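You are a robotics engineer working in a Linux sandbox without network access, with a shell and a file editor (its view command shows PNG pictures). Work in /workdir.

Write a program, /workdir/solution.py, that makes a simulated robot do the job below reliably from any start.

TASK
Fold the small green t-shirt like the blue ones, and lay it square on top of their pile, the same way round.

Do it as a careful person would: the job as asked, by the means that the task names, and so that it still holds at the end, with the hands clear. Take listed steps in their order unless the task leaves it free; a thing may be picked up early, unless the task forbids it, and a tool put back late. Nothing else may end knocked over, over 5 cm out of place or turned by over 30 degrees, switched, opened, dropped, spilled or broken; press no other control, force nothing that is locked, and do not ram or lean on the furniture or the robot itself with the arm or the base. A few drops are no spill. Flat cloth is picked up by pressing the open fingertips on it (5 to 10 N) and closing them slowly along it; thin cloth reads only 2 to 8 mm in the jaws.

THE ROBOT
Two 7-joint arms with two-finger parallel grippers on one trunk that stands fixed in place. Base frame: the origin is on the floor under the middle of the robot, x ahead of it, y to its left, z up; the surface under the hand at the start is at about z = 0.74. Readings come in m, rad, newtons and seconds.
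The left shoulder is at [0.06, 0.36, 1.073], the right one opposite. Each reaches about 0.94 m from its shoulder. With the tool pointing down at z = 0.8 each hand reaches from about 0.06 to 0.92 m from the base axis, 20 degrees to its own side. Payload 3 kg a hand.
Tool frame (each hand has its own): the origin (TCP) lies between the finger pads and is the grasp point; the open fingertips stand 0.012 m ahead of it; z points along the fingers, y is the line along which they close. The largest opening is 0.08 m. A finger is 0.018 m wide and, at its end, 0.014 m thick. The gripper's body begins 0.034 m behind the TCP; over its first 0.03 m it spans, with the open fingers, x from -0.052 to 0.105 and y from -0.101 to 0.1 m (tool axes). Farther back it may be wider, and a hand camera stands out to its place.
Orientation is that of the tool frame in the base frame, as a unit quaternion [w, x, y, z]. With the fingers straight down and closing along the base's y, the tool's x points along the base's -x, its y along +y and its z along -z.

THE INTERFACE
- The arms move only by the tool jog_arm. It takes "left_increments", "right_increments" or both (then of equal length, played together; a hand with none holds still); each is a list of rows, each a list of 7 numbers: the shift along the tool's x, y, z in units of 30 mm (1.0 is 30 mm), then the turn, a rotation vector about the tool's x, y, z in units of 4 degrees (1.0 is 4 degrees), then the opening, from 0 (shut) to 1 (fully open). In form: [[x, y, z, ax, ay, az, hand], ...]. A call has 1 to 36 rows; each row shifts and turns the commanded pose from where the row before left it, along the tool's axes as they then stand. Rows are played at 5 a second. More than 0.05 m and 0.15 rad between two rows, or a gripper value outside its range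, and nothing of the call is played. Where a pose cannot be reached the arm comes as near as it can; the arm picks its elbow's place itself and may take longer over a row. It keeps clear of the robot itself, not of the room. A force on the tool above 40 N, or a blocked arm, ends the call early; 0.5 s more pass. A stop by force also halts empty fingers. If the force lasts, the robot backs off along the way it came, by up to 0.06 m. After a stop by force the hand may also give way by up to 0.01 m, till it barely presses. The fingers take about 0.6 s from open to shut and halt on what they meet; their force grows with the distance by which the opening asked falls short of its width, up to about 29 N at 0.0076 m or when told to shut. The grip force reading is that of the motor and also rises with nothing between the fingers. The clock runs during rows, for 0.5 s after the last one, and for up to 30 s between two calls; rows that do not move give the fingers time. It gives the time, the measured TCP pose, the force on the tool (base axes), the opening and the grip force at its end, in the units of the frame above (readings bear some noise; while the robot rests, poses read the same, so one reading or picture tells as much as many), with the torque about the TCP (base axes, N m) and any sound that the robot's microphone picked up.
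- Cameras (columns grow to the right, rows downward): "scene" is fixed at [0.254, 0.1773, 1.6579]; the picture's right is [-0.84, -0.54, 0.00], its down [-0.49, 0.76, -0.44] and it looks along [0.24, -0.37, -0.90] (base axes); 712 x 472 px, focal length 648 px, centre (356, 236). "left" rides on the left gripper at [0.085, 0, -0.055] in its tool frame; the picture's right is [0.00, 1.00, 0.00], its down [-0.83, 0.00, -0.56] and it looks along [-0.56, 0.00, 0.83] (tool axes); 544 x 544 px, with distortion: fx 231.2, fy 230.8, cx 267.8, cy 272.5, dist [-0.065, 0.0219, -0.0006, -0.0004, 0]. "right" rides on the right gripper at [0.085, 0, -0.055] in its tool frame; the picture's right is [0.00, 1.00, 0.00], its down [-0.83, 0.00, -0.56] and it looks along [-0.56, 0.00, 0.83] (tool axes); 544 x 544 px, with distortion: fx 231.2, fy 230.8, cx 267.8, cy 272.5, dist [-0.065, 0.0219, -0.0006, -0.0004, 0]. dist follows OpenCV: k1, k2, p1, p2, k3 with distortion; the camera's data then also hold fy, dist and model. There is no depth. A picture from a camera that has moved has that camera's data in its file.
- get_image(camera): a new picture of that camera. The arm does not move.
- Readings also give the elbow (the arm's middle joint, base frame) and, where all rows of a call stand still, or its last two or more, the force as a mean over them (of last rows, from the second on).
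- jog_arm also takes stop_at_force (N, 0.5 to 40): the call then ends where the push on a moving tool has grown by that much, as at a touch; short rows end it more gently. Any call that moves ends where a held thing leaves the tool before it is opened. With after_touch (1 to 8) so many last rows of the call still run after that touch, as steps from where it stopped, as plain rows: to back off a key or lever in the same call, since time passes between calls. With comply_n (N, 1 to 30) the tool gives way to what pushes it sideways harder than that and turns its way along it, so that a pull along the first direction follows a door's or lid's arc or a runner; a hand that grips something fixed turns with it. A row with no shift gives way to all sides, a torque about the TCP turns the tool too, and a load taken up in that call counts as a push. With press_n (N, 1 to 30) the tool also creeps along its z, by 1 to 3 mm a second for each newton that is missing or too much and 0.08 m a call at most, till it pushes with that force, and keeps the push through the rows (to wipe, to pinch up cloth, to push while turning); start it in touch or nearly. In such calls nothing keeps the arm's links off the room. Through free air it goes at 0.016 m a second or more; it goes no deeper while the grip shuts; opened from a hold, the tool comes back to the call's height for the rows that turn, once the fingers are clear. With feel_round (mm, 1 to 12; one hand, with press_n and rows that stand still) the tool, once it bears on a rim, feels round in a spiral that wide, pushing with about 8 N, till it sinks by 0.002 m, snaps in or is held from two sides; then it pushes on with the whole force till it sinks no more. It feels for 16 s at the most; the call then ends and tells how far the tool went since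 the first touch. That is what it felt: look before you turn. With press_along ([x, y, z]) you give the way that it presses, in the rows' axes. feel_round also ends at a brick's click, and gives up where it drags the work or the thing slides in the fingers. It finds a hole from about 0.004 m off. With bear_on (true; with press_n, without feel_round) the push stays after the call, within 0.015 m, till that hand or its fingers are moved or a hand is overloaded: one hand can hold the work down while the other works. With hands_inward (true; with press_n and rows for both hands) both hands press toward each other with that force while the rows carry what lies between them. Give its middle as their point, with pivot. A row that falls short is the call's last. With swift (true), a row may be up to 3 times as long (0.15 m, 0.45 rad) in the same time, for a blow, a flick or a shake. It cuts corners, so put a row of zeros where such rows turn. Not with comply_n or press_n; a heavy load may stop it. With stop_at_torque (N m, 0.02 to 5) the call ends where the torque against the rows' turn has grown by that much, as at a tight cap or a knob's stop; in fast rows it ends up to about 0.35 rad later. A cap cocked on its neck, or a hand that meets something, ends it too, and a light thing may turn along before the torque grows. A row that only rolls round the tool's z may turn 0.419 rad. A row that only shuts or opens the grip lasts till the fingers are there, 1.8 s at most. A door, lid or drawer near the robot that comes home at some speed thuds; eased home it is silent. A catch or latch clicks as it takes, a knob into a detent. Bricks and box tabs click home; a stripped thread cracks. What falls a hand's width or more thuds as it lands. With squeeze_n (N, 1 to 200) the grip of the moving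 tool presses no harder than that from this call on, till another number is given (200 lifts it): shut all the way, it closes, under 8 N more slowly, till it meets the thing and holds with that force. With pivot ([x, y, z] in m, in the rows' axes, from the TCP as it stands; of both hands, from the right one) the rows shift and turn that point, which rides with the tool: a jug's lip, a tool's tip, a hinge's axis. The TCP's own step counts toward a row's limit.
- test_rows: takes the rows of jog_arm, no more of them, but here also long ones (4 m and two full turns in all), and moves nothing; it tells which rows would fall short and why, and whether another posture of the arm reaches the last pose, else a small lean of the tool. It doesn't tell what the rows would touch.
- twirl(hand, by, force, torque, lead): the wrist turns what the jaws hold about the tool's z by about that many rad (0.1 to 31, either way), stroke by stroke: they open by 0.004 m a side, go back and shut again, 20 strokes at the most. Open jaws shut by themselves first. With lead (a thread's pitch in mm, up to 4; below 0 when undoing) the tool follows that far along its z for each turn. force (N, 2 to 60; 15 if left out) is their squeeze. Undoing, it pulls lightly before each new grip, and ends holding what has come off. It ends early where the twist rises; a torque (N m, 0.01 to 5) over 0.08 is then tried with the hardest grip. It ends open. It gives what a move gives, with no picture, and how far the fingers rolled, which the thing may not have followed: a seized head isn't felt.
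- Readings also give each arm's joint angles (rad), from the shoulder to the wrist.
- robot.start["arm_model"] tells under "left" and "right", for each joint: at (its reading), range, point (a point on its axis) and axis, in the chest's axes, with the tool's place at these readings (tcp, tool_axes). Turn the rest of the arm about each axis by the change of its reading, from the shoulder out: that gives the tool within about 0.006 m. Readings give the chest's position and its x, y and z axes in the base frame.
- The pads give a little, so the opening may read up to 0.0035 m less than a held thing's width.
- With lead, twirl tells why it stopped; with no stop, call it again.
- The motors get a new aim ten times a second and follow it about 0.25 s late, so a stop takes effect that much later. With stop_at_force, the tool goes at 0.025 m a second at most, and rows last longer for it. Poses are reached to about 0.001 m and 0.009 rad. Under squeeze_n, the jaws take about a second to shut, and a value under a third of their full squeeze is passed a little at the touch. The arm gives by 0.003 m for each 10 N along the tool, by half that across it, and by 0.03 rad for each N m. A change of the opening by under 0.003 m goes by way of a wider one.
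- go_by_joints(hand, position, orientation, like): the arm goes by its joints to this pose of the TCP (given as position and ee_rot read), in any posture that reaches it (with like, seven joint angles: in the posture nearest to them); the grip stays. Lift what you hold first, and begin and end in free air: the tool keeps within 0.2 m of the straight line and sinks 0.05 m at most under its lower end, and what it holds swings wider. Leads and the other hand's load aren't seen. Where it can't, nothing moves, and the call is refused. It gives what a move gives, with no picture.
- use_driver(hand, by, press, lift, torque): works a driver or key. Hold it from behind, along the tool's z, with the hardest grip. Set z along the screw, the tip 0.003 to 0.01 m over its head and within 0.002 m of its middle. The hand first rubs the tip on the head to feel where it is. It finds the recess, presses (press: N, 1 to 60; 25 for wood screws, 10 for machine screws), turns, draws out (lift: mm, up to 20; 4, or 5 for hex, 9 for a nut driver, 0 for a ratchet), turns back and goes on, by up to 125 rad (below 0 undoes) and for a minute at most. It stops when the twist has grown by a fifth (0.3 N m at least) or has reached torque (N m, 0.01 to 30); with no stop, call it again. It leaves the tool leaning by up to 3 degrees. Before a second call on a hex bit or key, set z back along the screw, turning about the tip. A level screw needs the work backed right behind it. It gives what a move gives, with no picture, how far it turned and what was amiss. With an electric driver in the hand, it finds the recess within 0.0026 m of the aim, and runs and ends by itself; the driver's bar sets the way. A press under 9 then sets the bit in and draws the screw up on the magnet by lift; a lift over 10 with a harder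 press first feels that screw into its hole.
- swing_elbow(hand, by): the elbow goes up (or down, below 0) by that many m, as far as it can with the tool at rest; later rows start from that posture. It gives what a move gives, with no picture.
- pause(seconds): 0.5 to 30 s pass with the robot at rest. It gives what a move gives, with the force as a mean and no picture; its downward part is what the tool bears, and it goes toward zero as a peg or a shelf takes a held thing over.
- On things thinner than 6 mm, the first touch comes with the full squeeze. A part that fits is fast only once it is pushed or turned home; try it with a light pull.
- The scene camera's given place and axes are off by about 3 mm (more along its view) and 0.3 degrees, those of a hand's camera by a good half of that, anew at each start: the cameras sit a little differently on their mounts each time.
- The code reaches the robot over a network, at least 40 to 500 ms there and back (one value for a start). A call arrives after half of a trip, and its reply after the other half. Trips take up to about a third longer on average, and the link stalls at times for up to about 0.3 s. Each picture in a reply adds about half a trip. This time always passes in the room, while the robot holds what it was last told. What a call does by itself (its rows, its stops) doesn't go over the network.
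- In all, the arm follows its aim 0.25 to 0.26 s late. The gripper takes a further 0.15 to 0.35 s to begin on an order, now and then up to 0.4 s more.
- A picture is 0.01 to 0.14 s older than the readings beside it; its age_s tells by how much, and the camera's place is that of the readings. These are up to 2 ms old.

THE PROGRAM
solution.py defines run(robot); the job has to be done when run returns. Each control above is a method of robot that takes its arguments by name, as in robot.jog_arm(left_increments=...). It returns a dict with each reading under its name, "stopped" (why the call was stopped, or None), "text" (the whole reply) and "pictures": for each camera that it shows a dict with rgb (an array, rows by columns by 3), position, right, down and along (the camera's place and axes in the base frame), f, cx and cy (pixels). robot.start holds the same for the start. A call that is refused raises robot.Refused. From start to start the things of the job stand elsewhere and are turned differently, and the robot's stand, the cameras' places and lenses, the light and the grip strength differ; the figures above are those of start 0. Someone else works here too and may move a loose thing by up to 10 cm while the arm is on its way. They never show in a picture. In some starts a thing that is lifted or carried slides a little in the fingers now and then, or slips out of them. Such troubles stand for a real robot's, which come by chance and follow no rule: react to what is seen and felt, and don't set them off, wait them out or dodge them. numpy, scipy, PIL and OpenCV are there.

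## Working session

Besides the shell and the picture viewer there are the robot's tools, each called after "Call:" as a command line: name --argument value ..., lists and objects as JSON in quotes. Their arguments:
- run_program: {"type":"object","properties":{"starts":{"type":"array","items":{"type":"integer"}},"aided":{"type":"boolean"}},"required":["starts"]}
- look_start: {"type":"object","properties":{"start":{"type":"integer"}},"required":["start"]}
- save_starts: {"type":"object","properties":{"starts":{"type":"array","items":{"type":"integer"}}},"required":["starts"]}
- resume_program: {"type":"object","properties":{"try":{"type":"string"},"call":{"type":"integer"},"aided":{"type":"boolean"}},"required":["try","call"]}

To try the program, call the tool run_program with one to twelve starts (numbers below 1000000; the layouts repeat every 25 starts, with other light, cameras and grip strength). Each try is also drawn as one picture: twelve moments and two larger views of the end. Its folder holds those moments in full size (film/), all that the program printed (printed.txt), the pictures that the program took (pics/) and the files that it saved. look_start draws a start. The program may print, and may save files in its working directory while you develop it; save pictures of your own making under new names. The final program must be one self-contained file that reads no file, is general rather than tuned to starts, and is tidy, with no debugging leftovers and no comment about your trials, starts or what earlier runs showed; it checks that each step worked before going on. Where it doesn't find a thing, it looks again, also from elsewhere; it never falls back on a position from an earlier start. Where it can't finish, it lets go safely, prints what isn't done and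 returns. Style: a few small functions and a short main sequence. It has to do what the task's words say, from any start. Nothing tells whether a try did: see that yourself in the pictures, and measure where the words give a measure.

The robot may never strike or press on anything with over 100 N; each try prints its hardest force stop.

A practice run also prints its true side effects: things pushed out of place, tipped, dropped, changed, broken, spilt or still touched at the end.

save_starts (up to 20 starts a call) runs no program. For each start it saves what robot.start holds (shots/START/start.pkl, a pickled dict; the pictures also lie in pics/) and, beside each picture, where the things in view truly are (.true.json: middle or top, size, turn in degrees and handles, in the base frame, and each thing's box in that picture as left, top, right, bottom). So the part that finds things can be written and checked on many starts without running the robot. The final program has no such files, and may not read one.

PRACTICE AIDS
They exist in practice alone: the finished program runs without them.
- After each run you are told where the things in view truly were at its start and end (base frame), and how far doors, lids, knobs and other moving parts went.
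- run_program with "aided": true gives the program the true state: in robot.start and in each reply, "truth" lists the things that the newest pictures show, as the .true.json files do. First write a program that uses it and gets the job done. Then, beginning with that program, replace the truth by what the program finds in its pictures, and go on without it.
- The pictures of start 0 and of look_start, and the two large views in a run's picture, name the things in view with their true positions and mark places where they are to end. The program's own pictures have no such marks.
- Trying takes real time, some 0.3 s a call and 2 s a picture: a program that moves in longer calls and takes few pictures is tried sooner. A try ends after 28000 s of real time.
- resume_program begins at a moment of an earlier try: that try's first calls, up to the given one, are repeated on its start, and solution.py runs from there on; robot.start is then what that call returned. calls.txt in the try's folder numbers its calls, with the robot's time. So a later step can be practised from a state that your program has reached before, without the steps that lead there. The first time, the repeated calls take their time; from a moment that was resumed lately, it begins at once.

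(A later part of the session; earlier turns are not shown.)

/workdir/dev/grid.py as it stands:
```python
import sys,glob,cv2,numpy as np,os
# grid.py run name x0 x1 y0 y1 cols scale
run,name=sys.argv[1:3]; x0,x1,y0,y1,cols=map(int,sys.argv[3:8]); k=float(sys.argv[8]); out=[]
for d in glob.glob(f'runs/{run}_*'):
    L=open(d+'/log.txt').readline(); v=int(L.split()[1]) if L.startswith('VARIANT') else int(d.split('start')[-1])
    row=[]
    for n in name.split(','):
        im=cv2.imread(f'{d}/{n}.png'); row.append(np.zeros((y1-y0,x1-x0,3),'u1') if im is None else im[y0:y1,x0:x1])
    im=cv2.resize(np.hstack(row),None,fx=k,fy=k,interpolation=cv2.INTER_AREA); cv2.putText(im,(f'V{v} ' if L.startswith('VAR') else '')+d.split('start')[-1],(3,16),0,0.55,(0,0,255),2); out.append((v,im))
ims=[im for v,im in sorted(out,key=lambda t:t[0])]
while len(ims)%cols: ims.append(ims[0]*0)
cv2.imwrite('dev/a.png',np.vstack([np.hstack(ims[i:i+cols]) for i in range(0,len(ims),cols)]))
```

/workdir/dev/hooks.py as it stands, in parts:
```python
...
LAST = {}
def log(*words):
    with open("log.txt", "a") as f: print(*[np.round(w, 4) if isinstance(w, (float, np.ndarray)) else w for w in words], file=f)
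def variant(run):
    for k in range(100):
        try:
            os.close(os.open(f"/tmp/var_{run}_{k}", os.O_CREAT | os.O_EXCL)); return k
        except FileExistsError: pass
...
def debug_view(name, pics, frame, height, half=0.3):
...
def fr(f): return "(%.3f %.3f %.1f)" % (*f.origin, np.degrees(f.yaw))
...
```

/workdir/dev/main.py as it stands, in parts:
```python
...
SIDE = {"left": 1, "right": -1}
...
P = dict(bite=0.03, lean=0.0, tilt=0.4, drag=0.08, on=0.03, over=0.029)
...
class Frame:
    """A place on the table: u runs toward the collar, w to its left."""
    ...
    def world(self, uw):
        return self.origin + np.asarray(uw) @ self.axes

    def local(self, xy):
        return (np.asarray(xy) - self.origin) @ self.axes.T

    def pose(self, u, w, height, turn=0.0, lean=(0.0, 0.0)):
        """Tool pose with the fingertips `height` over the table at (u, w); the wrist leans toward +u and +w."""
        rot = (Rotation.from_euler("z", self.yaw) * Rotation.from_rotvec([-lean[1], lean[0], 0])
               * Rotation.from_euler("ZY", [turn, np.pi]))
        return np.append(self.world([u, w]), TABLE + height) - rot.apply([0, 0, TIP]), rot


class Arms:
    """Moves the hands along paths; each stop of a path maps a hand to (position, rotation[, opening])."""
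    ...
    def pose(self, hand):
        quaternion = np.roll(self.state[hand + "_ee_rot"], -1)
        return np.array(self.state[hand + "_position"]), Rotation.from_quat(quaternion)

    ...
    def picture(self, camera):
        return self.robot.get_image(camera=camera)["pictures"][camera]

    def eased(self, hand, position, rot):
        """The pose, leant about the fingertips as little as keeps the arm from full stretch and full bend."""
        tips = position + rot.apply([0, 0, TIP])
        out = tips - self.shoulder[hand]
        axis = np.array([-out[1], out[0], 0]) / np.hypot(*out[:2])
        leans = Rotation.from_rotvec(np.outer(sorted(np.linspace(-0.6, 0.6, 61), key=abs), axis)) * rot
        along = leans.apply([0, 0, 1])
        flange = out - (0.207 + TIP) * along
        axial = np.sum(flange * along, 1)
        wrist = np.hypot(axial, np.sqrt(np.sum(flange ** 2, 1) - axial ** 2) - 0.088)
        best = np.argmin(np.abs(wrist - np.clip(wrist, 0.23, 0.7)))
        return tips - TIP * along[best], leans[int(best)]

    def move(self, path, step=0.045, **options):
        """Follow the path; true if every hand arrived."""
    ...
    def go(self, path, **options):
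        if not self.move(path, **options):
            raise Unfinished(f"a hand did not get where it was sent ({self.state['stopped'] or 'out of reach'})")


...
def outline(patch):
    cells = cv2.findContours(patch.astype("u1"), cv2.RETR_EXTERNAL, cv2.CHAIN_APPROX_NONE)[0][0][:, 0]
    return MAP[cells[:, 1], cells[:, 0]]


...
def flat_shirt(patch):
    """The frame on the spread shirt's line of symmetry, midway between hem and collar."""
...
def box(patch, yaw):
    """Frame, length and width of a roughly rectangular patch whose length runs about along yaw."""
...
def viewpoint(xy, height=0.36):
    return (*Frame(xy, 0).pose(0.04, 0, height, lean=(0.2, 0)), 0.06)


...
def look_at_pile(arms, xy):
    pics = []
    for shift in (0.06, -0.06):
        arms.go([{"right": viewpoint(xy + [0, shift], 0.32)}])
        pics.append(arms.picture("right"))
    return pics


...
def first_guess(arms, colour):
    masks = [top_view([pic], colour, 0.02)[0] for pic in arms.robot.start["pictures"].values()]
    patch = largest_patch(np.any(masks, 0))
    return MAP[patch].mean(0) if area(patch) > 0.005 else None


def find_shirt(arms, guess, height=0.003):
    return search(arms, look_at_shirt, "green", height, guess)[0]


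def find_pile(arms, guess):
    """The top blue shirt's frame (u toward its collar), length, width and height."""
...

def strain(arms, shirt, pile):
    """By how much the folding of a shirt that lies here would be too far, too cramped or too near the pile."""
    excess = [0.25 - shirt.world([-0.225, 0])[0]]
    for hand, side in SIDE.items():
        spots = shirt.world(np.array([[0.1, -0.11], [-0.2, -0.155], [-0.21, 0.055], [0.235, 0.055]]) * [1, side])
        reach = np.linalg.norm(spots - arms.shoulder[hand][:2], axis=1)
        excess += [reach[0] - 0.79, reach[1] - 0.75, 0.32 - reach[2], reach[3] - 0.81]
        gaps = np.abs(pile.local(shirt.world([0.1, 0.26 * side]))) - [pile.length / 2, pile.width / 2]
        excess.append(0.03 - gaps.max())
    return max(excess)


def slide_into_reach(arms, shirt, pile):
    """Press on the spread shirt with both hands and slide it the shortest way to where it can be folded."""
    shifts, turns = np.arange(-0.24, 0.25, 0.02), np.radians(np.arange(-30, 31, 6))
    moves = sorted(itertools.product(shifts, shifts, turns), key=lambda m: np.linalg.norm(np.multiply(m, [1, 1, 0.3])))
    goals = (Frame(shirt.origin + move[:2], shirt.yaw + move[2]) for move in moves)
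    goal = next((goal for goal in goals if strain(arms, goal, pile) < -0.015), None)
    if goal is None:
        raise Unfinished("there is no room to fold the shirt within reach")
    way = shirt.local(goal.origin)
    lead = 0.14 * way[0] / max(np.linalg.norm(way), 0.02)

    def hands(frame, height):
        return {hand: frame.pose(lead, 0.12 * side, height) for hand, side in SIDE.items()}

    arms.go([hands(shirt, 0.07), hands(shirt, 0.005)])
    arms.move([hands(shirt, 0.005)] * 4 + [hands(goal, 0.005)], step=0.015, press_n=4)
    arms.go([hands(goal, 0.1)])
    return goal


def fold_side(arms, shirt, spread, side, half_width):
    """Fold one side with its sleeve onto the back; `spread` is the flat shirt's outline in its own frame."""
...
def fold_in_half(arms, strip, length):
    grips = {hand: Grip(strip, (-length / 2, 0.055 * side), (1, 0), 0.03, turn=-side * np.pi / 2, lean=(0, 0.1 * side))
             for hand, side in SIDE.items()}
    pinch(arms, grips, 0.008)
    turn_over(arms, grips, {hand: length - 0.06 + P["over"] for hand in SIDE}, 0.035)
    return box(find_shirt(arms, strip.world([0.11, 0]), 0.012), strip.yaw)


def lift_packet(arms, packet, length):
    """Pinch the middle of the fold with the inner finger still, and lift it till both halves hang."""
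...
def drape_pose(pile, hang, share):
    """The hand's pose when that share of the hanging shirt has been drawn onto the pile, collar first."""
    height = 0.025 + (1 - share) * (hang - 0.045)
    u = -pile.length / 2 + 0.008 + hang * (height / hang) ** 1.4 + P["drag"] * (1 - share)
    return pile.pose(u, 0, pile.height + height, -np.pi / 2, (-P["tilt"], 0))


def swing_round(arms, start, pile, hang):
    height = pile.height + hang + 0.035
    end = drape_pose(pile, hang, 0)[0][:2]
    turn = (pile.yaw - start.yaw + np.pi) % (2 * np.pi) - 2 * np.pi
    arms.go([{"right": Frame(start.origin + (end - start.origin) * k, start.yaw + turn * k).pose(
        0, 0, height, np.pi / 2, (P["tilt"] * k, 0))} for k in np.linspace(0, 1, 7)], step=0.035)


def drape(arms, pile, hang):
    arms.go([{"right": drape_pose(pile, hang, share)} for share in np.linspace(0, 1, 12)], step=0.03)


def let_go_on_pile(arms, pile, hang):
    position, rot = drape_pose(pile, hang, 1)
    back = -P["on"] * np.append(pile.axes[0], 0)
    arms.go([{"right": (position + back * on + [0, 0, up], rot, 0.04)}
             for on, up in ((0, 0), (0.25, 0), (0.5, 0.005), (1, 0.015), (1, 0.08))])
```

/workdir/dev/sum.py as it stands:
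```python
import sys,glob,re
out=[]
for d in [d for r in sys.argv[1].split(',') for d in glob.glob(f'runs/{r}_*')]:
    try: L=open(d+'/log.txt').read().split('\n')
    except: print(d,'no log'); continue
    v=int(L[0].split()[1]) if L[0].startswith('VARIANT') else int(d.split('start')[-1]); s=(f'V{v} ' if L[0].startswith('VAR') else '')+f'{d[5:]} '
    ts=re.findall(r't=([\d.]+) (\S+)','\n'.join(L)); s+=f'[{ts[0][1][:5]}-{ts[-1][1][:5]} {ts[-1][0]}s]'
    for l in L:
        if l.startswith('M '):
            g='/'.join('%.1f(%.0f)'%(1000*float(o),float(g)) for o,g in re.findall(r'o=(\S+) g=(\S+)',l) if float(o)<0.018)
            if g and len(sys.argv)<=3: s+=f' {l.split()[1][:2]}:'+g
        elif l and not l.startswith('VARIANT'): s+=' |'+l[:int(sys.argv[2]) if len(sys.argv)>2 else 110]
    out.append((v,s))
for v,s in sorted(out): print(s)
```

View /workdir/dev/a.png

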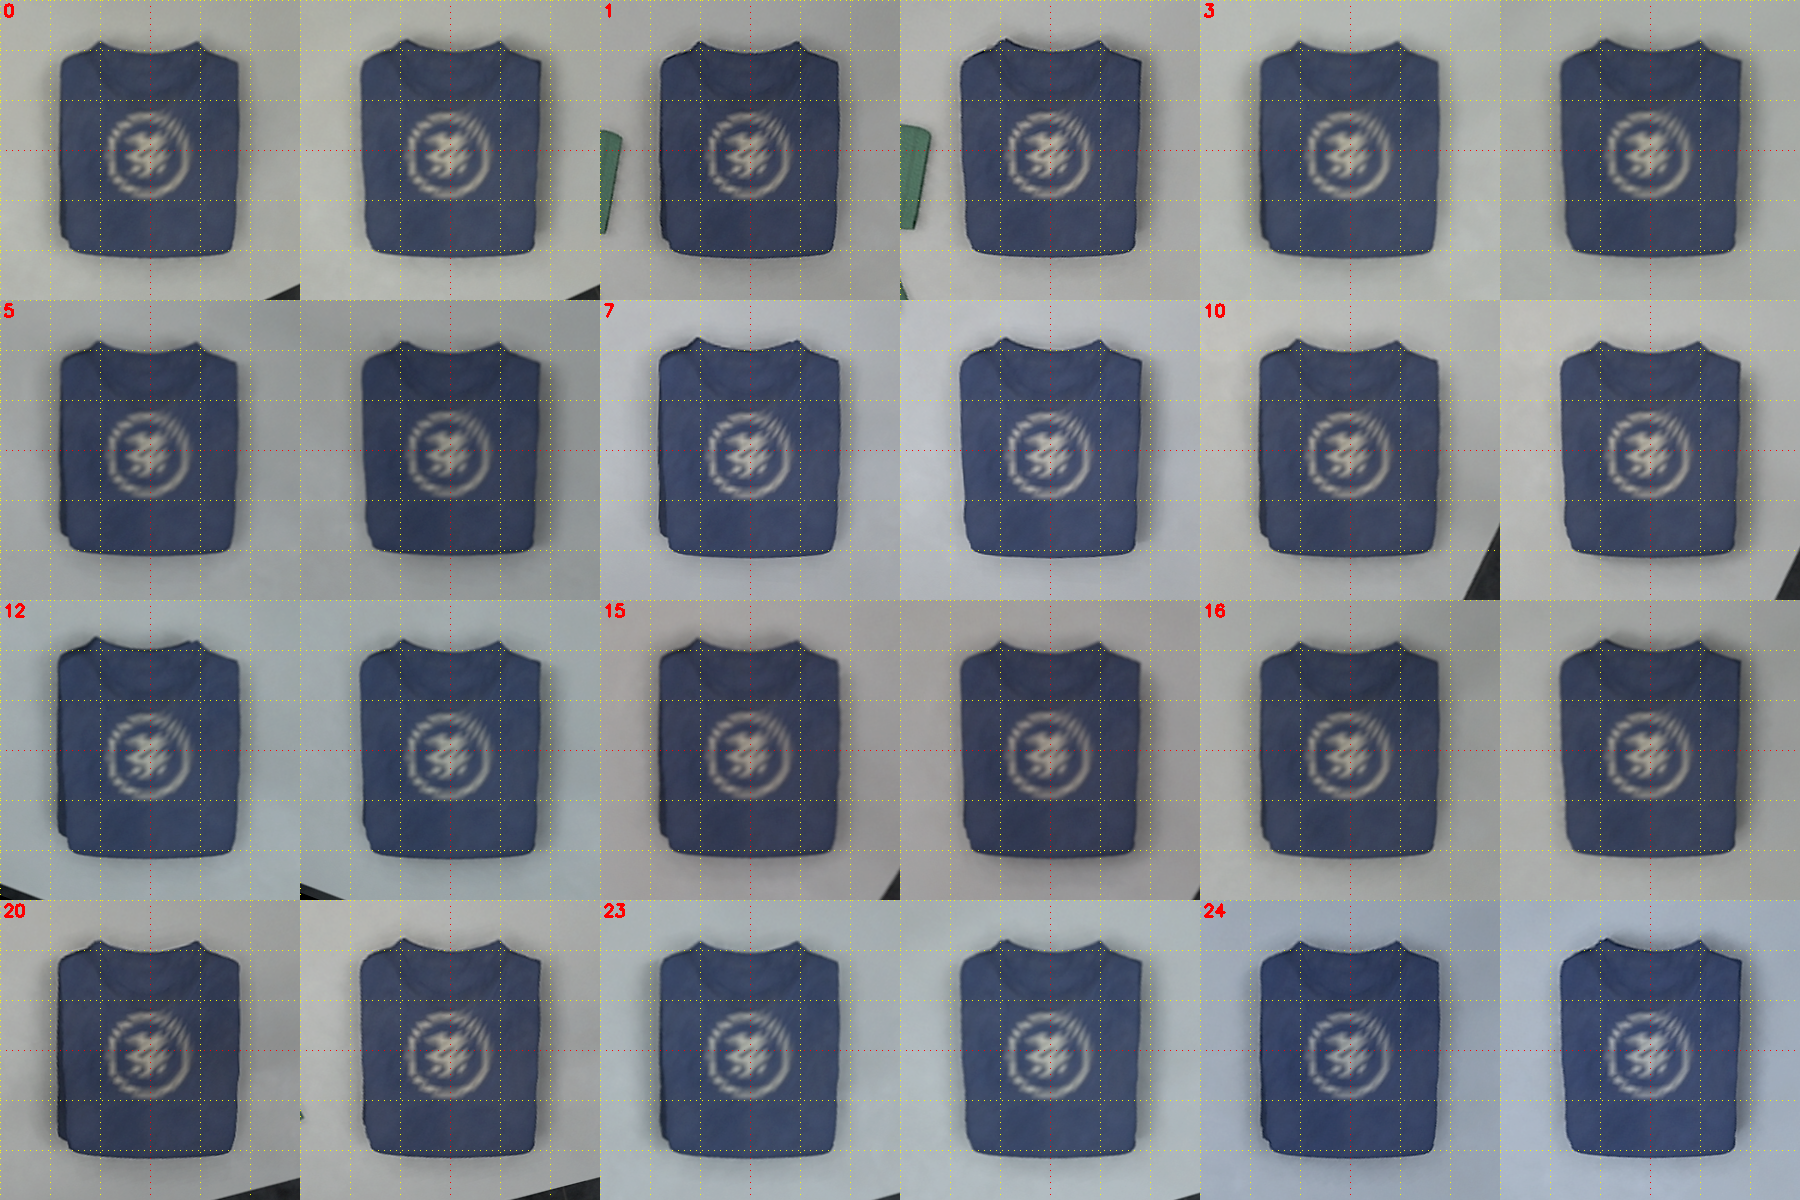

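```bash
cd /workdir && for s in 15 20; do echo == $s; grep '^M' runs/009_start$s/log.txt | sed -E 's/F\[[^]]*\]//g; s/ g=[-0-9.]*//g; s/ [0-9]{2}:[0-9:]*//' | tail -9; done; echo; for s in 0 1 3 5 7 10 12 16 23 24; do echo -n "$s "; grep '^M drape' runs/009_start$s/log.txt | sed -E 's/F\[[^]]*\]//g; s/ g=[-0-9.]*//g; s/ [0-9]{2}:[0-9:]*//' ; done;  for s in 0 1 3 5 7 10 12 16 20 23 24; do echo -n "$s "; grep '^M pinch' runs/009_start$s/log.txt | tail -1| sed -E 's/F\[[^]]*\]//g; s/ g=[-0-9.]*//g; s/ [0-9]{2}:[0-9:]*//' ; done
```

```text
== 15
M find_shirt:463 t=23.6 | l [0.5814, 0.0772, 1.1311]  o=0.0603 q=[0.372, 0.227, 0.11, 1.588, 0.063, 1.51, 0.466] | r [0.5775, -0.2255, 1.1333]  o=0.0599 q=[0.168, 0.047, 0.07, 1.815, 0.047, 1.477, 0.223]
M fold_side:352 t=25.6 | r [0.3667, -0.2023, 0.992]  o=0.0599 q=[0.312, -0.534, 0.176, 2.81, 0.108, 0.86, 0.115] | l [0.576, 0.1485, 0.992]  o=0.0603 q=[0.337, 0.119, 0.051, 2.136, 0.0, 0.885, 0.663]
M pinch:292 t=28.1 | r [0.3056, 0.025, 0.7805]  o=0.0334 q=[0.604, 0.398, 0.321, 2.498, -0.44, 0.29, 1.051] | l [0.5678, 0.1868, 0.7795]  o=0.033 q=[0.312, 0.506, 0.016, 2.241, -0.037, 0.4, 0.641]
M pinch:294 t=30.7 | r [0.3053, 0.0246, 0.7801]  o=0.0 q=[0.604, 0.4, 0.319, 2.498, -0.442, 0.286, 1.051] | l [0.5676, 0.1866, 0.7798]  o=0.0 q=[0.312, 0.504, 0.016, 2.241, -0.038, 0.4, 0.641]
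M turn_over:304 t=33.7 | r [0.3325, -0.0741, 0.8089]  o=0.0 q=[0.354, 0.195, 0.387, 2.721, -0.297, 0.248, 0.749] | l [0.6387, -0.0546, 0.8114]  o=0.0 q=[0.567, 0.836, 0.068, 1.499, -0.068, 0.81, 0.939]
M turn_over:306 t=35.6 | r [0.3415, -0.1112, 0.8894]  o=0.0499 q=[0.26, -0.162, 0.499, 2.798, 0.157, 0.494, 0.332] | l [0.6486, -0.0923, 0.8881]  o=0.0503 q=[0.602, 0.81, 0.073, 1.332, -0.063, 0.998, 0.96]
M fold_side:355 t=37.9 | r [0.3884, -0.2726, 0.9504]  o=0.0499 q=[0.103, -0.452, 0.18, 2.873, 0.115, 0.717, -0.098] | l [0.6004, 0.0786, 0.9527]  o=0.0503 q=[0.433, 0.316, 0.051, 1.965, -0.024, 0.862, 0.777]
M find_shirt:463 t=39.7 | l [0.5755, 0.0806, 1.1298]  o=0.0603 q=[0.377, 0.202, 0.101, 1.625, 0.07, 1.494, 0.461] | r [0.5799, -0.2207, 1.1324]  o=0.0595 q=[0.042, 0.061, 0.209, 1.801, 0.037, 1.48, 0.246]
M pinch:292 t=45.7 | l [0.3168, -0.0774, 0.8285]  o=0.0357 q=[0.684, 0.332, 0.314, 2.426, -0.23, 0.312, -0.093] | r [0.3485, -0.1827, 0.8122]  o=0.0357 q=[-0.972, 0.396, 1.19, 2.831, -1.031, 0.307, -0.649]
== 20
M find_shirt:463 t=62.4 | l [0.6836, 0.1822, 1.1332]  o=0.0596 q=[-0.141, 0.501, 0.564, 1.255, -0.185, 1.644, 0.393] | r [0.6829, -0.115, 1.1323]  o=0.0596 q=[0.476, 0.532, -0.183, 1.136, 0.154, 1.665, 0.305]
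M run:469 t=65.3 | r [0.4368, -0.4416, 1.0912]  o=0.0596 q=[0.312, -0.438, -0.456, 2.388, -0.206, 1.36, -0.026]
M run:470 t=67.1 | l [0.4911, 0.3463, 1.1304]  o=0.0596 q=[-0.422, -0.293, 0.407, 2.173, 0.108, 1.44, -0.072]
M lift_packet:373 t=71.1 | r [0.5592, 0.0148, 0.7874]  o=0.0419 q=[0.726, 0.663, -0.082, 1.904, 0.087, 0.586, -1.227]
M lift_packet:376 t=74.0 | r [0.5808, 0.0179, 0.789]  o=0.0 q=[0.705, 0.703, -0.08, 1.819, 0.086, 0.63, -1.239]
M lift_packet:379 t=77.2 | r [0.755, 0.0655, 0.9722]  o=0.0 q=[0.595, 0.946, -0.087, 0.911, 0.077, 1.133, -1.302]
M swing_round:395 t=84.5 | r [0.541, -0.4213, 1.0475]  o=0.0 q=[0.152, -0.319, -0.291, 2.606, -0.293, 0.452, 1.918]
M drape:400 t=88.5 | r [0.3102, -0.3592, 0.8344]  o=0.0 q=[0.284, -0.199, -0.305, 3.032, -0.312, 0.543, 2.068]
M let_go_on_pile:406 t=89.8 | r [0.3102, -0.3596, 0.8343]  o=0.0403 q=[0.281, -0.199, -0.302, 3.033, -0.312, 0.541, 2.068]

0 M drape:400 t=94.7 | r [0.3361, -0.3597, 0.8367]  o=0.0005 q=[-0.672, -0.194, 0.803, 2.976, -0.012, 0.515, 2.068]
1 M drape:400 t=96.5 | r [0.4511, -0.2867, 0.8317]  o=0.0 q=[1.241, 0.3, -0.721, 2.824, 0.791, -0.192, 1.766]
3 M drape:400 t=92.7 | r [0.4362, -0.3005, 0.8329]  o=0.0001 q=[1.201, 0.244, -0.752, 2.913, 0.567, -0.253, 1.847]
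5 M drape:400 t=96.9 | r [0.3929, -0.4042, 0.8387]  o=0.0003 q=[0.51, -0.065, -0.586, 2.955, 0.513, 0.154, 0.817]
7 M drape:400 t=101.9 | r [0.4052, -0.3769, 0.8295]  o=0.0 q=[1.279, 0.11, -1.091, 2.878, 1.087, 0.106, 0.632]
10 M drape:400 t=102.1 | r [0.5796, -0.4118, 0.8296]  o=0.0 q=[-0.049, 0.351, 0.038, 2.375, 1.246, 0.173, -0.106]
12 M drape:400 t=104.7 | r [0.3309, -0.3953, 0.8298]  o=0.0 q=[0.26, -0.129, -0.461, 2.978, 0.222, 0.497, 0.86]
16 M drape:400 t=102.1 | r [0.5524, -0.2982, 0.8285]  o=0.0 q=[1.203, 0.56, -0.817, 2.496, 0.911, 0.058, 1.738]
23 M drape:400 t=90.3 | r [0.3241, -0.3408, 0.8313]  o=0.0001 q=[-0.367, -0.157, 0.524, 2.991, -0.068, 0.52, 2.019]
24 M drape:400 t=89.3 | r [0.4447, -0.3542, 0.8368]  o=0.0 q=[1.148, 0.246, -0.848, 2.906, 0.548, -0.225, 1.885]
0 M pinch:294 t=56.7 | l [0.3022, 0.1144, 0.7834]  o=0.0 q=[0.562, 0.22, 0.319, 2.852, 0.621, 0.024, -1.454] | r [0.289, 0.0016, 0.7838]  o=0.0004 q=[0.677, 0.335, 0.241, 2.648, -0.302, 0.086, -0.237]
1 M pinch:294 t=58.5 | l [0.2915, 0.115, 0.781]  o=0.0 q=[0.562, 0.227, 0.354, 2.878, 0.616, -0.028, -1.311] | r [0.2873, 0.0026, 0.7829]  o=0.0003 q=[0.747, 0.332, 0.208, 2.655, -0.133, 0.077, -0.469]
3 M pinch:294 t=56.6 | l [0.2825, 0.0947, 0.7854]  o=0.0002 q=[0.611, 0.216, 0.3, 2.89, 0.312, -0.042, -0.834] | r [0.3017, -0.018, 0.7823]  o=0.0002 q=[0.67, 0.319, 0.237, 2.674, -0.049, 0.091, -0.775]
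5 M pinch:294 t=58.9 | l [0.2735, 0.0955, 0.7821]  o=0.0 q=[0.627, 0.229, 0.328, 2.902, 0.396, -0.075, -0.85] | r [0.2955, -0.0157, 0.7812]  o=0.0001 q=[0.705, 0.321, 0.223, 2.681, -0.033, 0.079, -0.805]
7 M pinch:294 t=65.0 | l [0.3526, 0.1959, 0.7853]  o=0.0 q=[-0.878, 0.517, 1.012, 2.77, -1.246, 0.356, -0.705] | r [0.3035, 0.095, 0.7849]  o=0.0 q=[0.904, 0.456, 0.138, 2.377, -0.222, 0.216, 0.115]
10 M pinch:294 t=65.2 | l [0.3359, 0.1445, 0.7844]  o=0.0001 q=[0.473, 0.216, 0.267, 2.838, 0.565, 0.052, -1.625] | r [0.3091, 0.0362, 0.7843]  o=0.0003 q=[0.812, 0.38, 0.155, 2.531, -0.134, 0.143, -0.264]
12 M pinch:294 t=65.3 | l [0.2751, 0.1022, 0.7838]  o=0.0003 q=[0.569, 0.218, 0.386, 2.908, 0.478, -0.066, -0.976] | r [0.2879, -0.0091, 0.7841]  o=0.0 q=[0.709, 0.312, 0.239, 2.676, -0.051, 0.098, -0.721]
16 M pinch:294 t=62.6 | l [0.2872, 0.0951, 0.7831]  o=0.0 q=[0.642, 0.23, 0.295, 2.868, 0.469, -0.037, -0.995] | r [0.302, -0.0113, 0.7845]  o=0.0 q=[0.742, 0.318, 0.206, 2.662, 0.103, 0.093, -0.857]
20 M pinch:294 t=51.0 | l [0.3171, 0.0102, 0.7827]  o=0.0001 q=[0.682, 0.34, 0.192, 2.637, -0.18, 0.08, -0.281] | r [0.3485, -0.0967, 0.7827]  o=0.0 q=[0.447, 0.278, 0.284, 2.744, 0.215, 0.084, -1.314]
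23 M pinch:294 t=54.1 | l [0.3053, 0.1502, 0.7853]  o=0.0001 q=[0.499, 0.19, 0.349, 2.89, 0.82, 0.017, -1.646] | r [0.295, 0.0346, 0.7835]  o=0.0 q=[0.686, 0.386, 0.264, 2.552, -0.328, 0.134, -0.227]
24 M pinch:294 t=54.7 | l [0.3197, 0.1422, 0.7803]  o=0.0 q=[0.524, 0.227, 0.288, 2.85, 0.717, 0.023, -1.648] | r [0.2977, 0.0301, 0.7889]  o=0.0002 q=[0.777, 0.353, 0.195, 2.571, -0.162, 0.136, -0.293]
```

```bash
cd /workdir && python3 - <<'E'
import re
s=open('dev/main.py').read()
old=s[s.index('def strain'):s.index('def slide_into_reach')]
new='''def strain(arms, shirt, pile):
    """By how much the folding of a shirt that lies here would be too cramped, too far or too near the pile."""
    hem = shirt.world([-0.225, 0])
    excess = [0.25 - hem[0], abs(hem[1]) - 0.08]
    for hand, side in SIDE.items():
        sleeve_end, hem_end = shirt.world([[0.1, -0.11 * side], [0.235, 0.055 * side]]) - arms.shoulder[hand][:2]
        gaps = np.abs(pile.local(shirt.world([0.1, 0.26 * side]))) - [pile.length / 2, pile.width / 2]
        excess += [np.hypot(*sleeve_end) - 0.79, np.hypot(*hem_end) - 0.82, 0.025 - gaps.max()]
    return max(excess)


'''
s=s.replace(old,new).replace("np.clip(wrist, 0.23, 0.7)","np.clip(wrist, 0.245, 0.7)").replace("lean=(0, 0.1 * side))","lean=(0, 0.13 * side))")
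open('dev/main.py','w').write(s)
E
cat > dev/t4.py <<'E'
import sys,json,pickle,time
sys.path.insert(0,'dev')
from main import *
class A: shoulder={'left':np.array([.06,.36,1.07]),'right':np.array([.06,-.36,1.07])}
for i in range(25):
    t=json.load(open(f'shots/{i}/pics/000_scene.true.json'))['things']
    C=np.array(t[0]['corners'])[:,:2]
    hem=C[np.argsort(C[:,0])[:2]]; hem=hem[np.argsort(hem[:,1])]
    W=(hem[1]-hem[0])/np.linalg.norm(hem[1]-hem[0]); U=np.array([W[1],-W[0]]); shirt=Frame(hem.mean(0)+0.221*U,np.arctan2(U[1],U[0]))
    pile=Frame(t[1]['centre'][:2],np.radians(t[1]['yaw']+90)); pile.length,pile.width=0.217,0.175
    st=strain(A,shirt,pile); t0=time.time()
    shifts, turns = np.arange(-0.24, 0.25, 0.02), np.radians(np.arange(-30, 31, 6))
    moves = sorted(itertools.product(shifts, shifts, turns), key=lambda m: np.linalg.norm(np.multiply(m, [1, 1, 0.3])))
    m=next((m for m in moves if strain(A,Frame(shirt.origin+m[:2],shirt.yaw+m[2]),pile)<-0.015),None)
    print(i,shirt.origin.round(3),'%.0f'%np.degrees(shirt.yaw),'strain %.3f'%st,np.round([m[0],m[1],np.degrees(m[2])],2) if st>0 else '','%.1f'%(time.time()-t0))
E
python3 dev/t4.py
```

```text
0 [0.485 0.05 ] -8 strain 0.001 [ 0.02 -0.02  0.  ] 0.1
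1 [0.501 0.054] -2 strain -0.019  0.1
2 [0.532 0.006] -4 strain -0.044  0.1
3 [0.484 0.131] 8 strain 0.018 [ 0.02 -0.06  0.  ] 0.1
4 [ 0.548 -0.023] 15 strain 0.000 [-0.02  0.02  0.  ] 0.1
5 [0.574 0.098] 16 strain 0.070 [-0.06 -0.04 -6.  ] 0.1
6 [0.499 0.072] -2 strain -0.001  0.1
7 [0.616 0.093] -19 strain 0.088 [-0.1  -0.06 12.  ] 0.2
8 [0.532 0.047] 16 strain 0.007 [-0.02 -0.02  0.  ] 0.1
9 [0.465 0.037] -2 strain 0.009 [ 0.04 -0.    0.  ] 0.1
10 [0.649 0.183] -12 strain 0.159 [-0.14 -0.12 12.  ] 0.3
11 [ 0.534 -0.025] 3 strain -0.032  0.1
12 [0.448 0.116] 2 strain 0.029 [ 0.06 -0.04  6.  ] 0.0
13 [0.491 0.005] -6 strain -0.018  0.0
14 [0.474 0.   ] 2 strain 0.000 [ 0.02 -0.    0.  ] 0.0
15 [ 0.535 -0.073] 16 strain 0.054 [-0.    0.06 -6.  ] 0.0
16 [0.587 0.106] 7 strain 0.063 [-0.06 -0.06  0.  ] 0.1
17 [0.516 0.03 ] -11 strain -0.006  0.0
18 [0.475 0.042] -1 strain -0.001  0.1
19 [0.544 0.122] 1 strain 0.042 [-0.04 -0.04  6.  ] 0.1
20 [0.533 0.006] 14 strain -0.015  0.0
21 [0.459 0.031] 2 strain 0.016 [ 0.04 -0.    0.  ] 0.0
22 [0.526 0.025] 3 strain -0.038  0.0
23 [0.511 0.073] -6 strain 0.015 [-0.   -0.02  6.  ] 0.0
24 [0.538 0.095] -9 strain 0.051 [-0.   -0.06  6.  ] 0.1
```

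```bash
cd /workdir && cat > dev/e6.py <<'E'


def spy(a, pile):
    a.move([{"left": (*Frame(pile.origin + [0, 0.3], 0).pose(0.06, 0, 0.38, lean=(0.15, 0.45)), 0.06)}])
def truth(a):
    r = a.robot.get_image(camera='right')
    t = [t for t in r.get('truth', []) if 'green' in t['name']]
    if t: log('top_z', t[0]['top_z'], t[0]['centre'][2])
def run(robot):
    a = Arms(robot); V = variant("e6a"); log("VARIANT", V)
    P["bite"], P["lean"] = [(0.03, 0), (0.02, 0), (0.03, 0.35), (0.02, 0.35)][V // 3]
    P["on"] = [0.0, 0.03][V % 2]
    drapes = [(0.0, 0.08), (0.5, 0.08), (0.5, 0.03)]
    try:
        pile = find_pile(a, first_guess(a, "blue"))
        patch = find_shirt(a, first_guess(a, "green")); shirt = flat_shirt(patch)
        if strain(a, shirt, pile) > 0.01:
            goal = slide_into_reach(a, shirt, pile); patch = find_shirt(a, goal.origin); old, shirt = shirt, flat_shirt(patch)
            log("slid", fr(old), fr(goal), fr(shirt))
        debug_view("flat", LAST["pics"], shirt, 0.003)
        spread = shirt.local(outline(patch))
        for side in (-1, 1):
            shirt, patch = fold_side(a, shirt, spread, side, pile.width / 2); debug_view(f"side{side}", LAST["pics"], shirt, 0.008)
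        strip, L, W = box(patch, shirt.yaw); log("strip", L, W)
        packet, L, W = fold_in_half(a, strip, L); log("packet", L, W); debug_view("packet", LAST["pics"], packet, 0.015, 0.15)
        a.go([{"left": viewpoint(np.array([0.45, 0.35]))}])
        start = lift_packet(a, packet, L); hang = 0.21
        for k in range(3):
            P["tilt"], P["drag"] = drapes[(V + k) % 3]
            if k == 0:
                swing_round(a, start, pile, hang); spy(a, pile)
            else:
                a.go([{"right": pile.pose(-pile.length / 2 + 0.008 + 0.9 * hang * (1 - np.cos(t)), 0, pile.height + 0.025 + hang * np.sin(t), -np.pi / 2)} for t in np.linspace(0, np.pi / 2, 7)[1:]], step=0.035)
                p, r = drape_pose(pile, hang, 0); a.go([{"right": (p + [0, 0, 0.055], r)}])
            for h in SIDE: cv2.imwrite(f"hang{k}{h[0]}.png", a.picture(h)["rgb"][..., ::-1])
            drape(a, pile, hang)
            debug_view(f"drape{(V + k) % 3}", [a.picture("left")], pile, pile.height + 0.02, 0.15)
        let_go_on_pile(a, pile, hang)
        a.go([{"left": viewpoint(np.array([0.45, 0.3]))}])
        debug_view("final", look_at_pile(a, pile.origin), pile, pile.height + 0.02, 0.15); truth(a)
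    except Unfinished as e: log("UNFINISHED", e)
E
cat dev/main.py dev/hooks.py dev/e6.py > solution.py && python3 -c "import solution"
```

```text
(no output)
```

Call:
run_program --starts '[210,207,216,205,212,215,203,219,220,200,223,218]' --aided true

```text
start 210: the program ran to its end; ended at 34 s after 18 calls; force stops 0; side effects: none; picture: runs/010_start210/film.png
truly, at the start (base frame, m): small green t-shirt middle [0.66, 0.181, 0.742]; folded blue t-shirt middle [0.666, -0.364, 0.771], turned -65.0 degrees; folded blue t-shirt middle [0.673, -0.359, 0.75], turned -67.0 degrees
truly, at the end (base frame, m): small green t-shirt middle [0.521, 0.084, 0.739]; folded blue t-shirt middle [0.673, -0.359, 0.75], turned -67.0 degrees

start 207: the program ran to its end; ended at 155 s after 67 calls; force stops 0; side effects: none; picture: runs/010_start207/film.png
truly, at the start (base frame, m): small green t-shirt middle [0.626, 0.09, 0.742]; folded blue t-shirt middle [0.497, -0.37, 0.771], turned -87.0 degrees; folded blue t-shirt middle [0.509, -0.364, 0.75], turned -89.0 degrees
truly, at the end (base frame, m): small green t-shirt middle [0.515, -0.376, 0.804]; folded blue t-shirt middle [0.497, -0.37, 0.771], turned -87.0 degrees; folded blue t-shirt middle [0.509, -0.364, 0.75], turned -89.0 degrees

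start 216: the program ran to its end; ended at 156 s after 67 calls; force stops 0; side effects: none; picture: runs/010_start216/film.png
truly, at the start (base frame, m): small green t-shirt middle [0.597, 0.107, 0.742]; folded blue t-shirt middle [0.636, -0.351, 0.771], turned -122.0 degrees; folded blue t-shirt middle [0.644, -0.348, 0.75], turned -125.0 degrees
truly, at the end (base frame, m): small green t-shirt middle [0.63, -0.347, 0.797]; folded blue t-shirt middle [0.636, -0.351, 0.771], turned -122.0 degrees; folded blue t-shirt middle [0.644, -0.348, 0.75], turned -125.0 degrees

start 205: the program ran to its end; ended at 135 s after 67 calls; force stops 0; side effects: none; picture: runs/010_start205/film.png
truly, at the start (base frame, m): small green t-shirt middle [0.584, 0.101, 0.742]; folded blue t-shirt middle [0.485, -0.384, 0.771], turned -80.0 degrees; folded blue t-shirt middle [0.496, -0.372, 0.75], turned -83.0 degrees
truly, at the end (base frame, m): small green t-shirt middle [0.497, -0.378, 0.804]; folded blue t-shirt middle [0.485, -0.384, 0.771], turned -80.0 degrees; folded blue t-shirt middle [0.496, -0.372, 0.75], turned -83.0 degrees

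start 212: the program ran to its end; ended at 123 s after 67 calls; force stops 0; side effects: none; picture: runs/010_start212/film.png
truly, at the start (base frame, m): small green t-shirt middle [0.458, 0.116, 0.742]; folded blue t-shirt middle [0.414, -0.361, 0.771], turned -70.0 degrees; folded blue t-shirt middle [0.423, -0.352, 0.75], turned -72.0 degrees
truly, at the end (base frame, m): small green t-shirt middle [0.44, -0.356, 0.806]; folded blue t-shirt middle [0.414, -0.361, 0.771], turned -70.0 degrees; folded blue t-shirt middle [0.423, -0.352, 0.75], turned -72.0 degrees

start 215: the program ran to its end; ended at 12 s after 8 calls; force stops 1, the hardest at 40 N; side effects: shop tee is still touched; picture: runs/010_start215/film.png
truly, at the start (base frame, m): small green t-shirt middle [0.545, -0.069, 0.742]; folded blue t-shirt middle [0.497, -0.54, 0.771], turned -57.0 degrees; folded blue t-shirt middle [0.502, -0.535, 0.75], turned -60.0 degrees
truly, at the end (base frame, m): small green t-shirt middle [0.546, -0.069, 0.742]; folded blue t-shirt middle [0.502, -0.535, 0.75], turned -60.0 degrees; folded blue t-shirt middle [0.497, -0.54, 0.771], turned -57.0 degrees

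start 203: the program ran to its end; ended at 133 s after 67 calls; force stops 0; side effects: none; picture: runs/010_start203/film.png
truly, at the start (base frame, m): small green t-shirt middle [0.494, 0.133, 0.742]; folded blue t-shirt middle [0.531, -0.332, 0.771], turned -111.0 degrees; folded blue t-shirt middle [0.54, -0.328, 0.75], turned -114.0 degrees
truly, at the end (base frame, m): small green t-shirt middle [0.532, -0.329, 0.802]; folded blue t-shirt middle [0.531, -0.332, 0.771], turned -111.0 degrees; folded blue t-shirt middle [0.54, -0.328, 0.75], turned -114.0 degrees

start 219: the program ran to its end; ended at 139 s after 67 calls; force stops 0; side effects: none; picture: runs/010_start219/film.png
truly, at the start (base frame, m): small green t-shirt middle [0.555, 0.122, 0.742]; folded blue t-shirt middle [0.554, -0.409, 0.771], turned -99.0 degrees; folded blue t-shirt middle [0.564, -0.412, 0.75], turned -102.0 degrees
truly, at the end (base frame, m): small green t-shirt middle [0.542, -0.405, 0.797]; folded blue t-shirt middle [0.554, -0.409, 0.771], turned -99.0 degrees; folded blue t-shirt middle [0.564, -0.412, 0.75], turned -102.0 degrees

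start 220: the program ran to its end; ended at 122 s after 61 calls; force stops 0; side effects: none; picture: runs/010_start220/film.png
truly, at the start (base frame, m): small green t-shirt middle [0.543, 0.009, 0.742]; folded blue t-shirt middle [0.394, -0.386, 0.771], turned -105.0 degrees; folded blue t-shirt middle [0.404, -0.386, 0.75], turned -108.0 degrees
truly, at the end (base frame, m): small green t-shirt middle [0.375, -0.388, 0.8]; folded blue t-shirt middle [0.394, -0.386, 0.771], turned -105.0 degrees; folded blue t-shirt middle [0.404, -0.386, 0.75], turned -108.0 degrees

start 200: the program ran to its end; ended at 121 s after 61 calls; force stops 0; side effects: none; picture: runs/010_start200/film.png
truly, at the start (base frame, m): small green t-shirt middle [0.496, 0.048, 0.742]; folded blue t-shirt middle [0.419, -0.398, 0.771], turned -115.0 degrees; folded blue t-shirt middle [0.428, -0.394, 0.75], turned -118.0 degrees
truly, at the end (base frame, m): small green t-shirt middle [0.42, -0.401, 0.796]; folded blue t-shirt middle [0.419, -0.398, 0.771], turned -115.0 degrees; folded blue t-shirt middle [0.428, -0.394, 0.75], turned -118.0 degrees

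start 223: the program ran to its end; ended at 149 s after 67 calls; force stops 0; side effects: none; picture: runs/010_start223/film.png
truly, at the start (base frame, m): small green t-shirt middle [0.521, 0.073, 0.742]; folded blue t-shirt middle [0.412, -0.37, 0.771], turned -106.0 degrees; folded blue t-shirt middle [0.421, -0.369, 0.75], turned -109.0 degrees
truly, at the end (base frame, m): small green t-shirt middle [0.41, -0.375, 0.798]; folded blue t-shirt middle [0.411, -0.37, 0.771], turned -106.0 degrees; folded blue t-shirt middle [0.421, -0.369, 0.75], turned -109.0 degrees

start 218: the program ran to its end; ended at 124 s after 65 calls; force stops 0; side effects: none; picture: runs/010_start218/film.png
truly, at the start (base frame, m): small green t-shirt middle [0.486, 0.041, 0.742]; folded blue t-shirt middle [0.421, -0.458, 0.771], turned -112.0 degrees; folded blue t-shirt middle [0.431, -0.454, 0.75], turned -114.0 degrees
truly, at the end (base frame, m): small green t-shirt middle [0.435, -0.464, 0.801]; folded blue t-shirt middle [0.421, -0.458, 0.771], turned -112.0 degrees; folded blue t-shirt middle [0.431, -0.454, 0.75], turned -114.0 degrees
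```

```bash
cd /workdir && python3 dev/sum.py 010 200 && python3 dev/grid.py 010 packet,drape0,drape1,drape2,final 0 300 0 300 2 0.66
```

```text
V0 010_start207 [19:30-20:04 153.4s] |slid (0.615 0.093 -19.2) (0.535 0.033 -1.2) (0.535 0.033 -1.6) pi:2.5(23)/2.8(23) tu:2.5(22)/2.5(23) pi:2.7(22)/2.6(22) tu:2.7(22)/2.4(22) |strip 0.445 0.1827 pi:2.6(22)/4.7(23) tu:2.5(22)/4.8(23) |packet 0.2259 0.1821 li:3.3(22) li:3.5(23) sw:3.4(22) dr:3.4(22) ru:3.4(22) ru:3.4(23) dr:3.4(22) ru:3.1(22) ru:3.1(21) dr:3.1(22) |top_z 0.84 0.804
V1 010_start219 [19:30-20:04 137.9s] |slid (0.544 0.119 1.0) (0.524 0.059 1.0) (0.524 0.061 1.7) pi:2.8(27)/3.4(27) tu:2.8(26)/3.4(28) pi:3.0(27)/3.0(26) tu:3.0(26)/3.0(26) |strip 0.4463 0.1739 pi:2.0(26)/2.9(26) tu:2.0(26)/2.9(27) |packet 0.2227 0.1634 li:4.2(40) li:4.6(26) sw:4.1(25) dr:4.2(25) ru:4.0(24) ru:4.0(24) dr:4.0(24) ru:3.8(24) ru:3.8(24) dr:3.8(24) |top_z 0.822 0.797
V2 010_start218 [19:30-20:01 124.0s] pi:3.0(26)/2.5(26) tu:2.5(26)/2.5(26) pi:2.2(26)/4.5(4) tu:2.1(26)/4.2(3) |strip 0.4454 0.181 pi:2.8(26)/2.9(26) tu:2.8(26)/2.8(26) |packet 0.222 0.1824 li:4.6(20) li:3.8(18) sw:3.7(18) dr:3.7(18) ru:3.7(18) ru:3.7(18) dr:3.7(18) ru:3.7(18) ru:3.7(18) dr:3.7(18) |top_z 0.838 0.801
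V3 010_start215 [19:30-19:31 11.8s] |FAIL slide_into_reach:336 stopped in row 9 (right hand): the force on the tool passed its limit at 40 N (the readings are from after the stop); the commanded pose is now the measured one ['stopped in  |UNFINISHED a hand did not get where it was sent (stopped in row 9 (right hand): the force on the tool passed its limit at 40 N (the readings are from after the stop); the commanded pose is now the mea
V4 010_start210 [19:31-19:39 34.2s] |slid (0.646 0.183 -12.3) (0.506 0.063 -0.3) (0.541 0.067 0.1) pi:4.3(20)/2.7(22) tu:4.3(20)/2.6(21) |FAIL turn_over:306 None ['left hand out of reach, approached as far as the arm can: row 2 (row 2: the arm would meet the other arm; short by 0.005 m and 0.0 rad)'] |UNFINISHED a hand did not get where it was sent (out of reach)
V5 010_start200 [19:31-20:00 120.3s] pi:4.0(21)/3.0(20) tu:4.0(22)/3.0(21) pi:2.9(21)/4.6(3) tu:2.8(21)/4.2(2) |strip 0.4425 0.175 pi:3.4(21)/3.0(21) tu:3.3(21)/3.0(21) |packet 0.2239 0.1748 li:6.0(4) li:5.4(3) sw:3.5(21) dr:3.4(21) ru:3.1(20) ru:3.1(21) dr:3.1(21) ru:3.1(20) ru:2.9(21) dr:3.0(21) |top_z 0.819 0.796
V6 010_start220 [19:31-20:03 121.6s] pi:3.7(25)/2.8(26) tu:3.7(26)/2.8(26) pi:2.0(25)/2.5(27) tu:2.0(25)/2.5(27) |strip 0.4402 0.1801 pi:3.1(26)/3.4(26) tu:3.1(25)/3.3(24) |packet 0.2213 0.1801 li:5.0(34) li:5.0(26) sw:4.9(25) dr:5.0(25) ru:5.1(24) ru:4.7(23) dr:4.7(23) ru:4.6(23) ru:4.6(23) dr:4.6(23) |top_z 0.839 0.8
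V7 010_start216 [19:31-20:06 154.3s] |slid (0.589 0.105 6.6) (0.529 0.045 6.6) (0.530 0.045 6.5) pi:3.7(25)/4.7(4) tu:3.7(25)/4.7(3) pi:3.2(24)/4.8(5) tu:3.2(25)/5.0(4) |strip 0.4453 0.1744 pi:0.0(19)/3.2(25) tu:0.0(19)/3.0(24) |packet 0.2202 0.1716 li:4.8(22) li:4.7(22) sw:3.9(21) dr:3.9(20) ru:4.2(20) ru:4.1(22) dr:4.1(20) ru:4.1(20) ru:4.1(21) dr:4.1(21) |top_z 0.826 0.797
V8 010_start223 [19:31-20:05 147.3s] |slid (0.508 0.072 -5.5) (0.508 0.052 0.5) (0.510 0.057 -0.8) pi:2.3(27)/3.4(28) tu:2.2(27)/3.3(28) pi:2.6(27)/2.6(28) tu:2.4(27)/2.6(28) |strip 0.4405 0.1757 pi:2.0(28)/3.3(27) tu:2.0(27)/3.3(27) |packet 0.2233 0.1757 li:4.4(33) li:4.3(26) sw:3.8(25) dr:3.8(25) ru:3.9(24) ru:3.9(23) dr:3.9(24) ru:3.8(24) ru:3.9(24) dr:3.9(24) |top_z 0.822 0.798
V9 010_start205 [19:32-20:03 134.4s] |slid (0.572 0.097 16.2) (0.512 0.057 10.2) (0.513 0.058 11.1) pi:3.7(28)/2.3(30) tu:3.6(29)/2.1(30) pi:3.6(30)/2.4(30) tu:3.5(30)/2.4(30) |strip 0.4416 0.1742 pi:3.2(30)/3.7(24) tu:3.2(30)/3.7(25) |packet 0.223 0.1741 li:4.1(24) li:3.7(23) sw:3.7(22) dr:3.7(22) ru:3.7(22) ru:3.4(22) dr:3.5(22) ru:3.5(21) ru:3.3(21) dr:3.3(21) |top_z 0.839 0.804
V10 010_start203 [19:32-20:02 132.0s] |slid (0.483 0.132 8.5) (0.503 0.072 8.5) (0.502 0.073 8.5) pi:2.3(27)/2.8(28) tu:2.3(27)/2.8(28) pi:2.3(27)/2.5(27) tu:2.3(28)/2.5(28) |strip 0.4404 0.1794 pi:3.0(27)/3.1(27) tu:3.0(27)/3.1(28) |packet 0.2244 0.1802 li:3.1(44) li:2.7(28) sw:2.6(27) dr:2.7(27) ru:3.1(27) ru:3.1(27) dr:3.1(27) ru:3.1(26) ru:3.0(26) dr:3.0(27) |top_z 0.841 0.802
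V11 010_start212 [19:32-20:01 122.3s] |slid (0.445 0.113 1.8) (0.505 0.073 7.8) (0.506 0.074 7.5) pi:2.1(26)/2.3(25) tu:2.1(25)/2.4(25) pi:3.4(27)/3.1(25) tu:3.4(27)/3.1(25) |strip 0.4438 0.1798 pi:3.2(41)/2.6(41) tu:3.3(25)/2.9(25) |packet 0.2211 0.1785 li:4.1(9) li:3.2(25) sw:3.2(26) dr:3.3(25) ru:3.3(25) ru:3.3(24) dr:3.3(26) ru:3.3(25) ru:3.1(25) dr:3.1(24) |top_z 0.848 0.806[ WARN:0@0.190] global loadsave.cpp:275 findDecoder imread_('runs/010_start215/packet.png'): can't open/read file: check file path/integrity
[ WARN:0@0.190] global loadsave.cpp:275 findDecoder imread_('runs/010_start215/drape0.png'): can't open/read file: check file path/integrity
[ WARN:0@0.191] global loadsave.cpp:275 findDecoder imread_('runs/010_start215/drape1.png'): can't open/read file: check file path/integrity
[ WARN:0@0.191] global loadsave.cpp:275 findDecoder imread_('runs/010_start215/drape2.png'): can't open/read file: check file path/integrity
[ WARN:0@0.191] global loadsave.cpp:275 findDecoder imread_('runs/010_start215/final.png'): can't open/read file: check file path/integrity
[ WARN:0@0.258] global loadsave.cpp:275 findDecoder imread_('runs/010_start210/packet.png'): can't open/read file: check file path/integrity
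[ WARN:0@0.258] global loadsave.cpp:275 findDecoder imread_('runs/010_start210/drape0.png'): can't open/read file: check file path/integrity
[ WARN:0@0.258] global loadsave.cpp:275 findDecoder imread_('runs/010_start210/drape1.png'): can't open/read file: check file path/integrity
[ WARN:0@0.258] global loadsave.cpp:275 findDecoder imread_('runs/010_start210/drape2.png'): can't open/read file: check file path/integrity
[ WARN:0@0.258] global loadsave.cpp:275 findDecoder imread_('runs/010_start210/final.png'): can't open/read file: check file path/integrity
```

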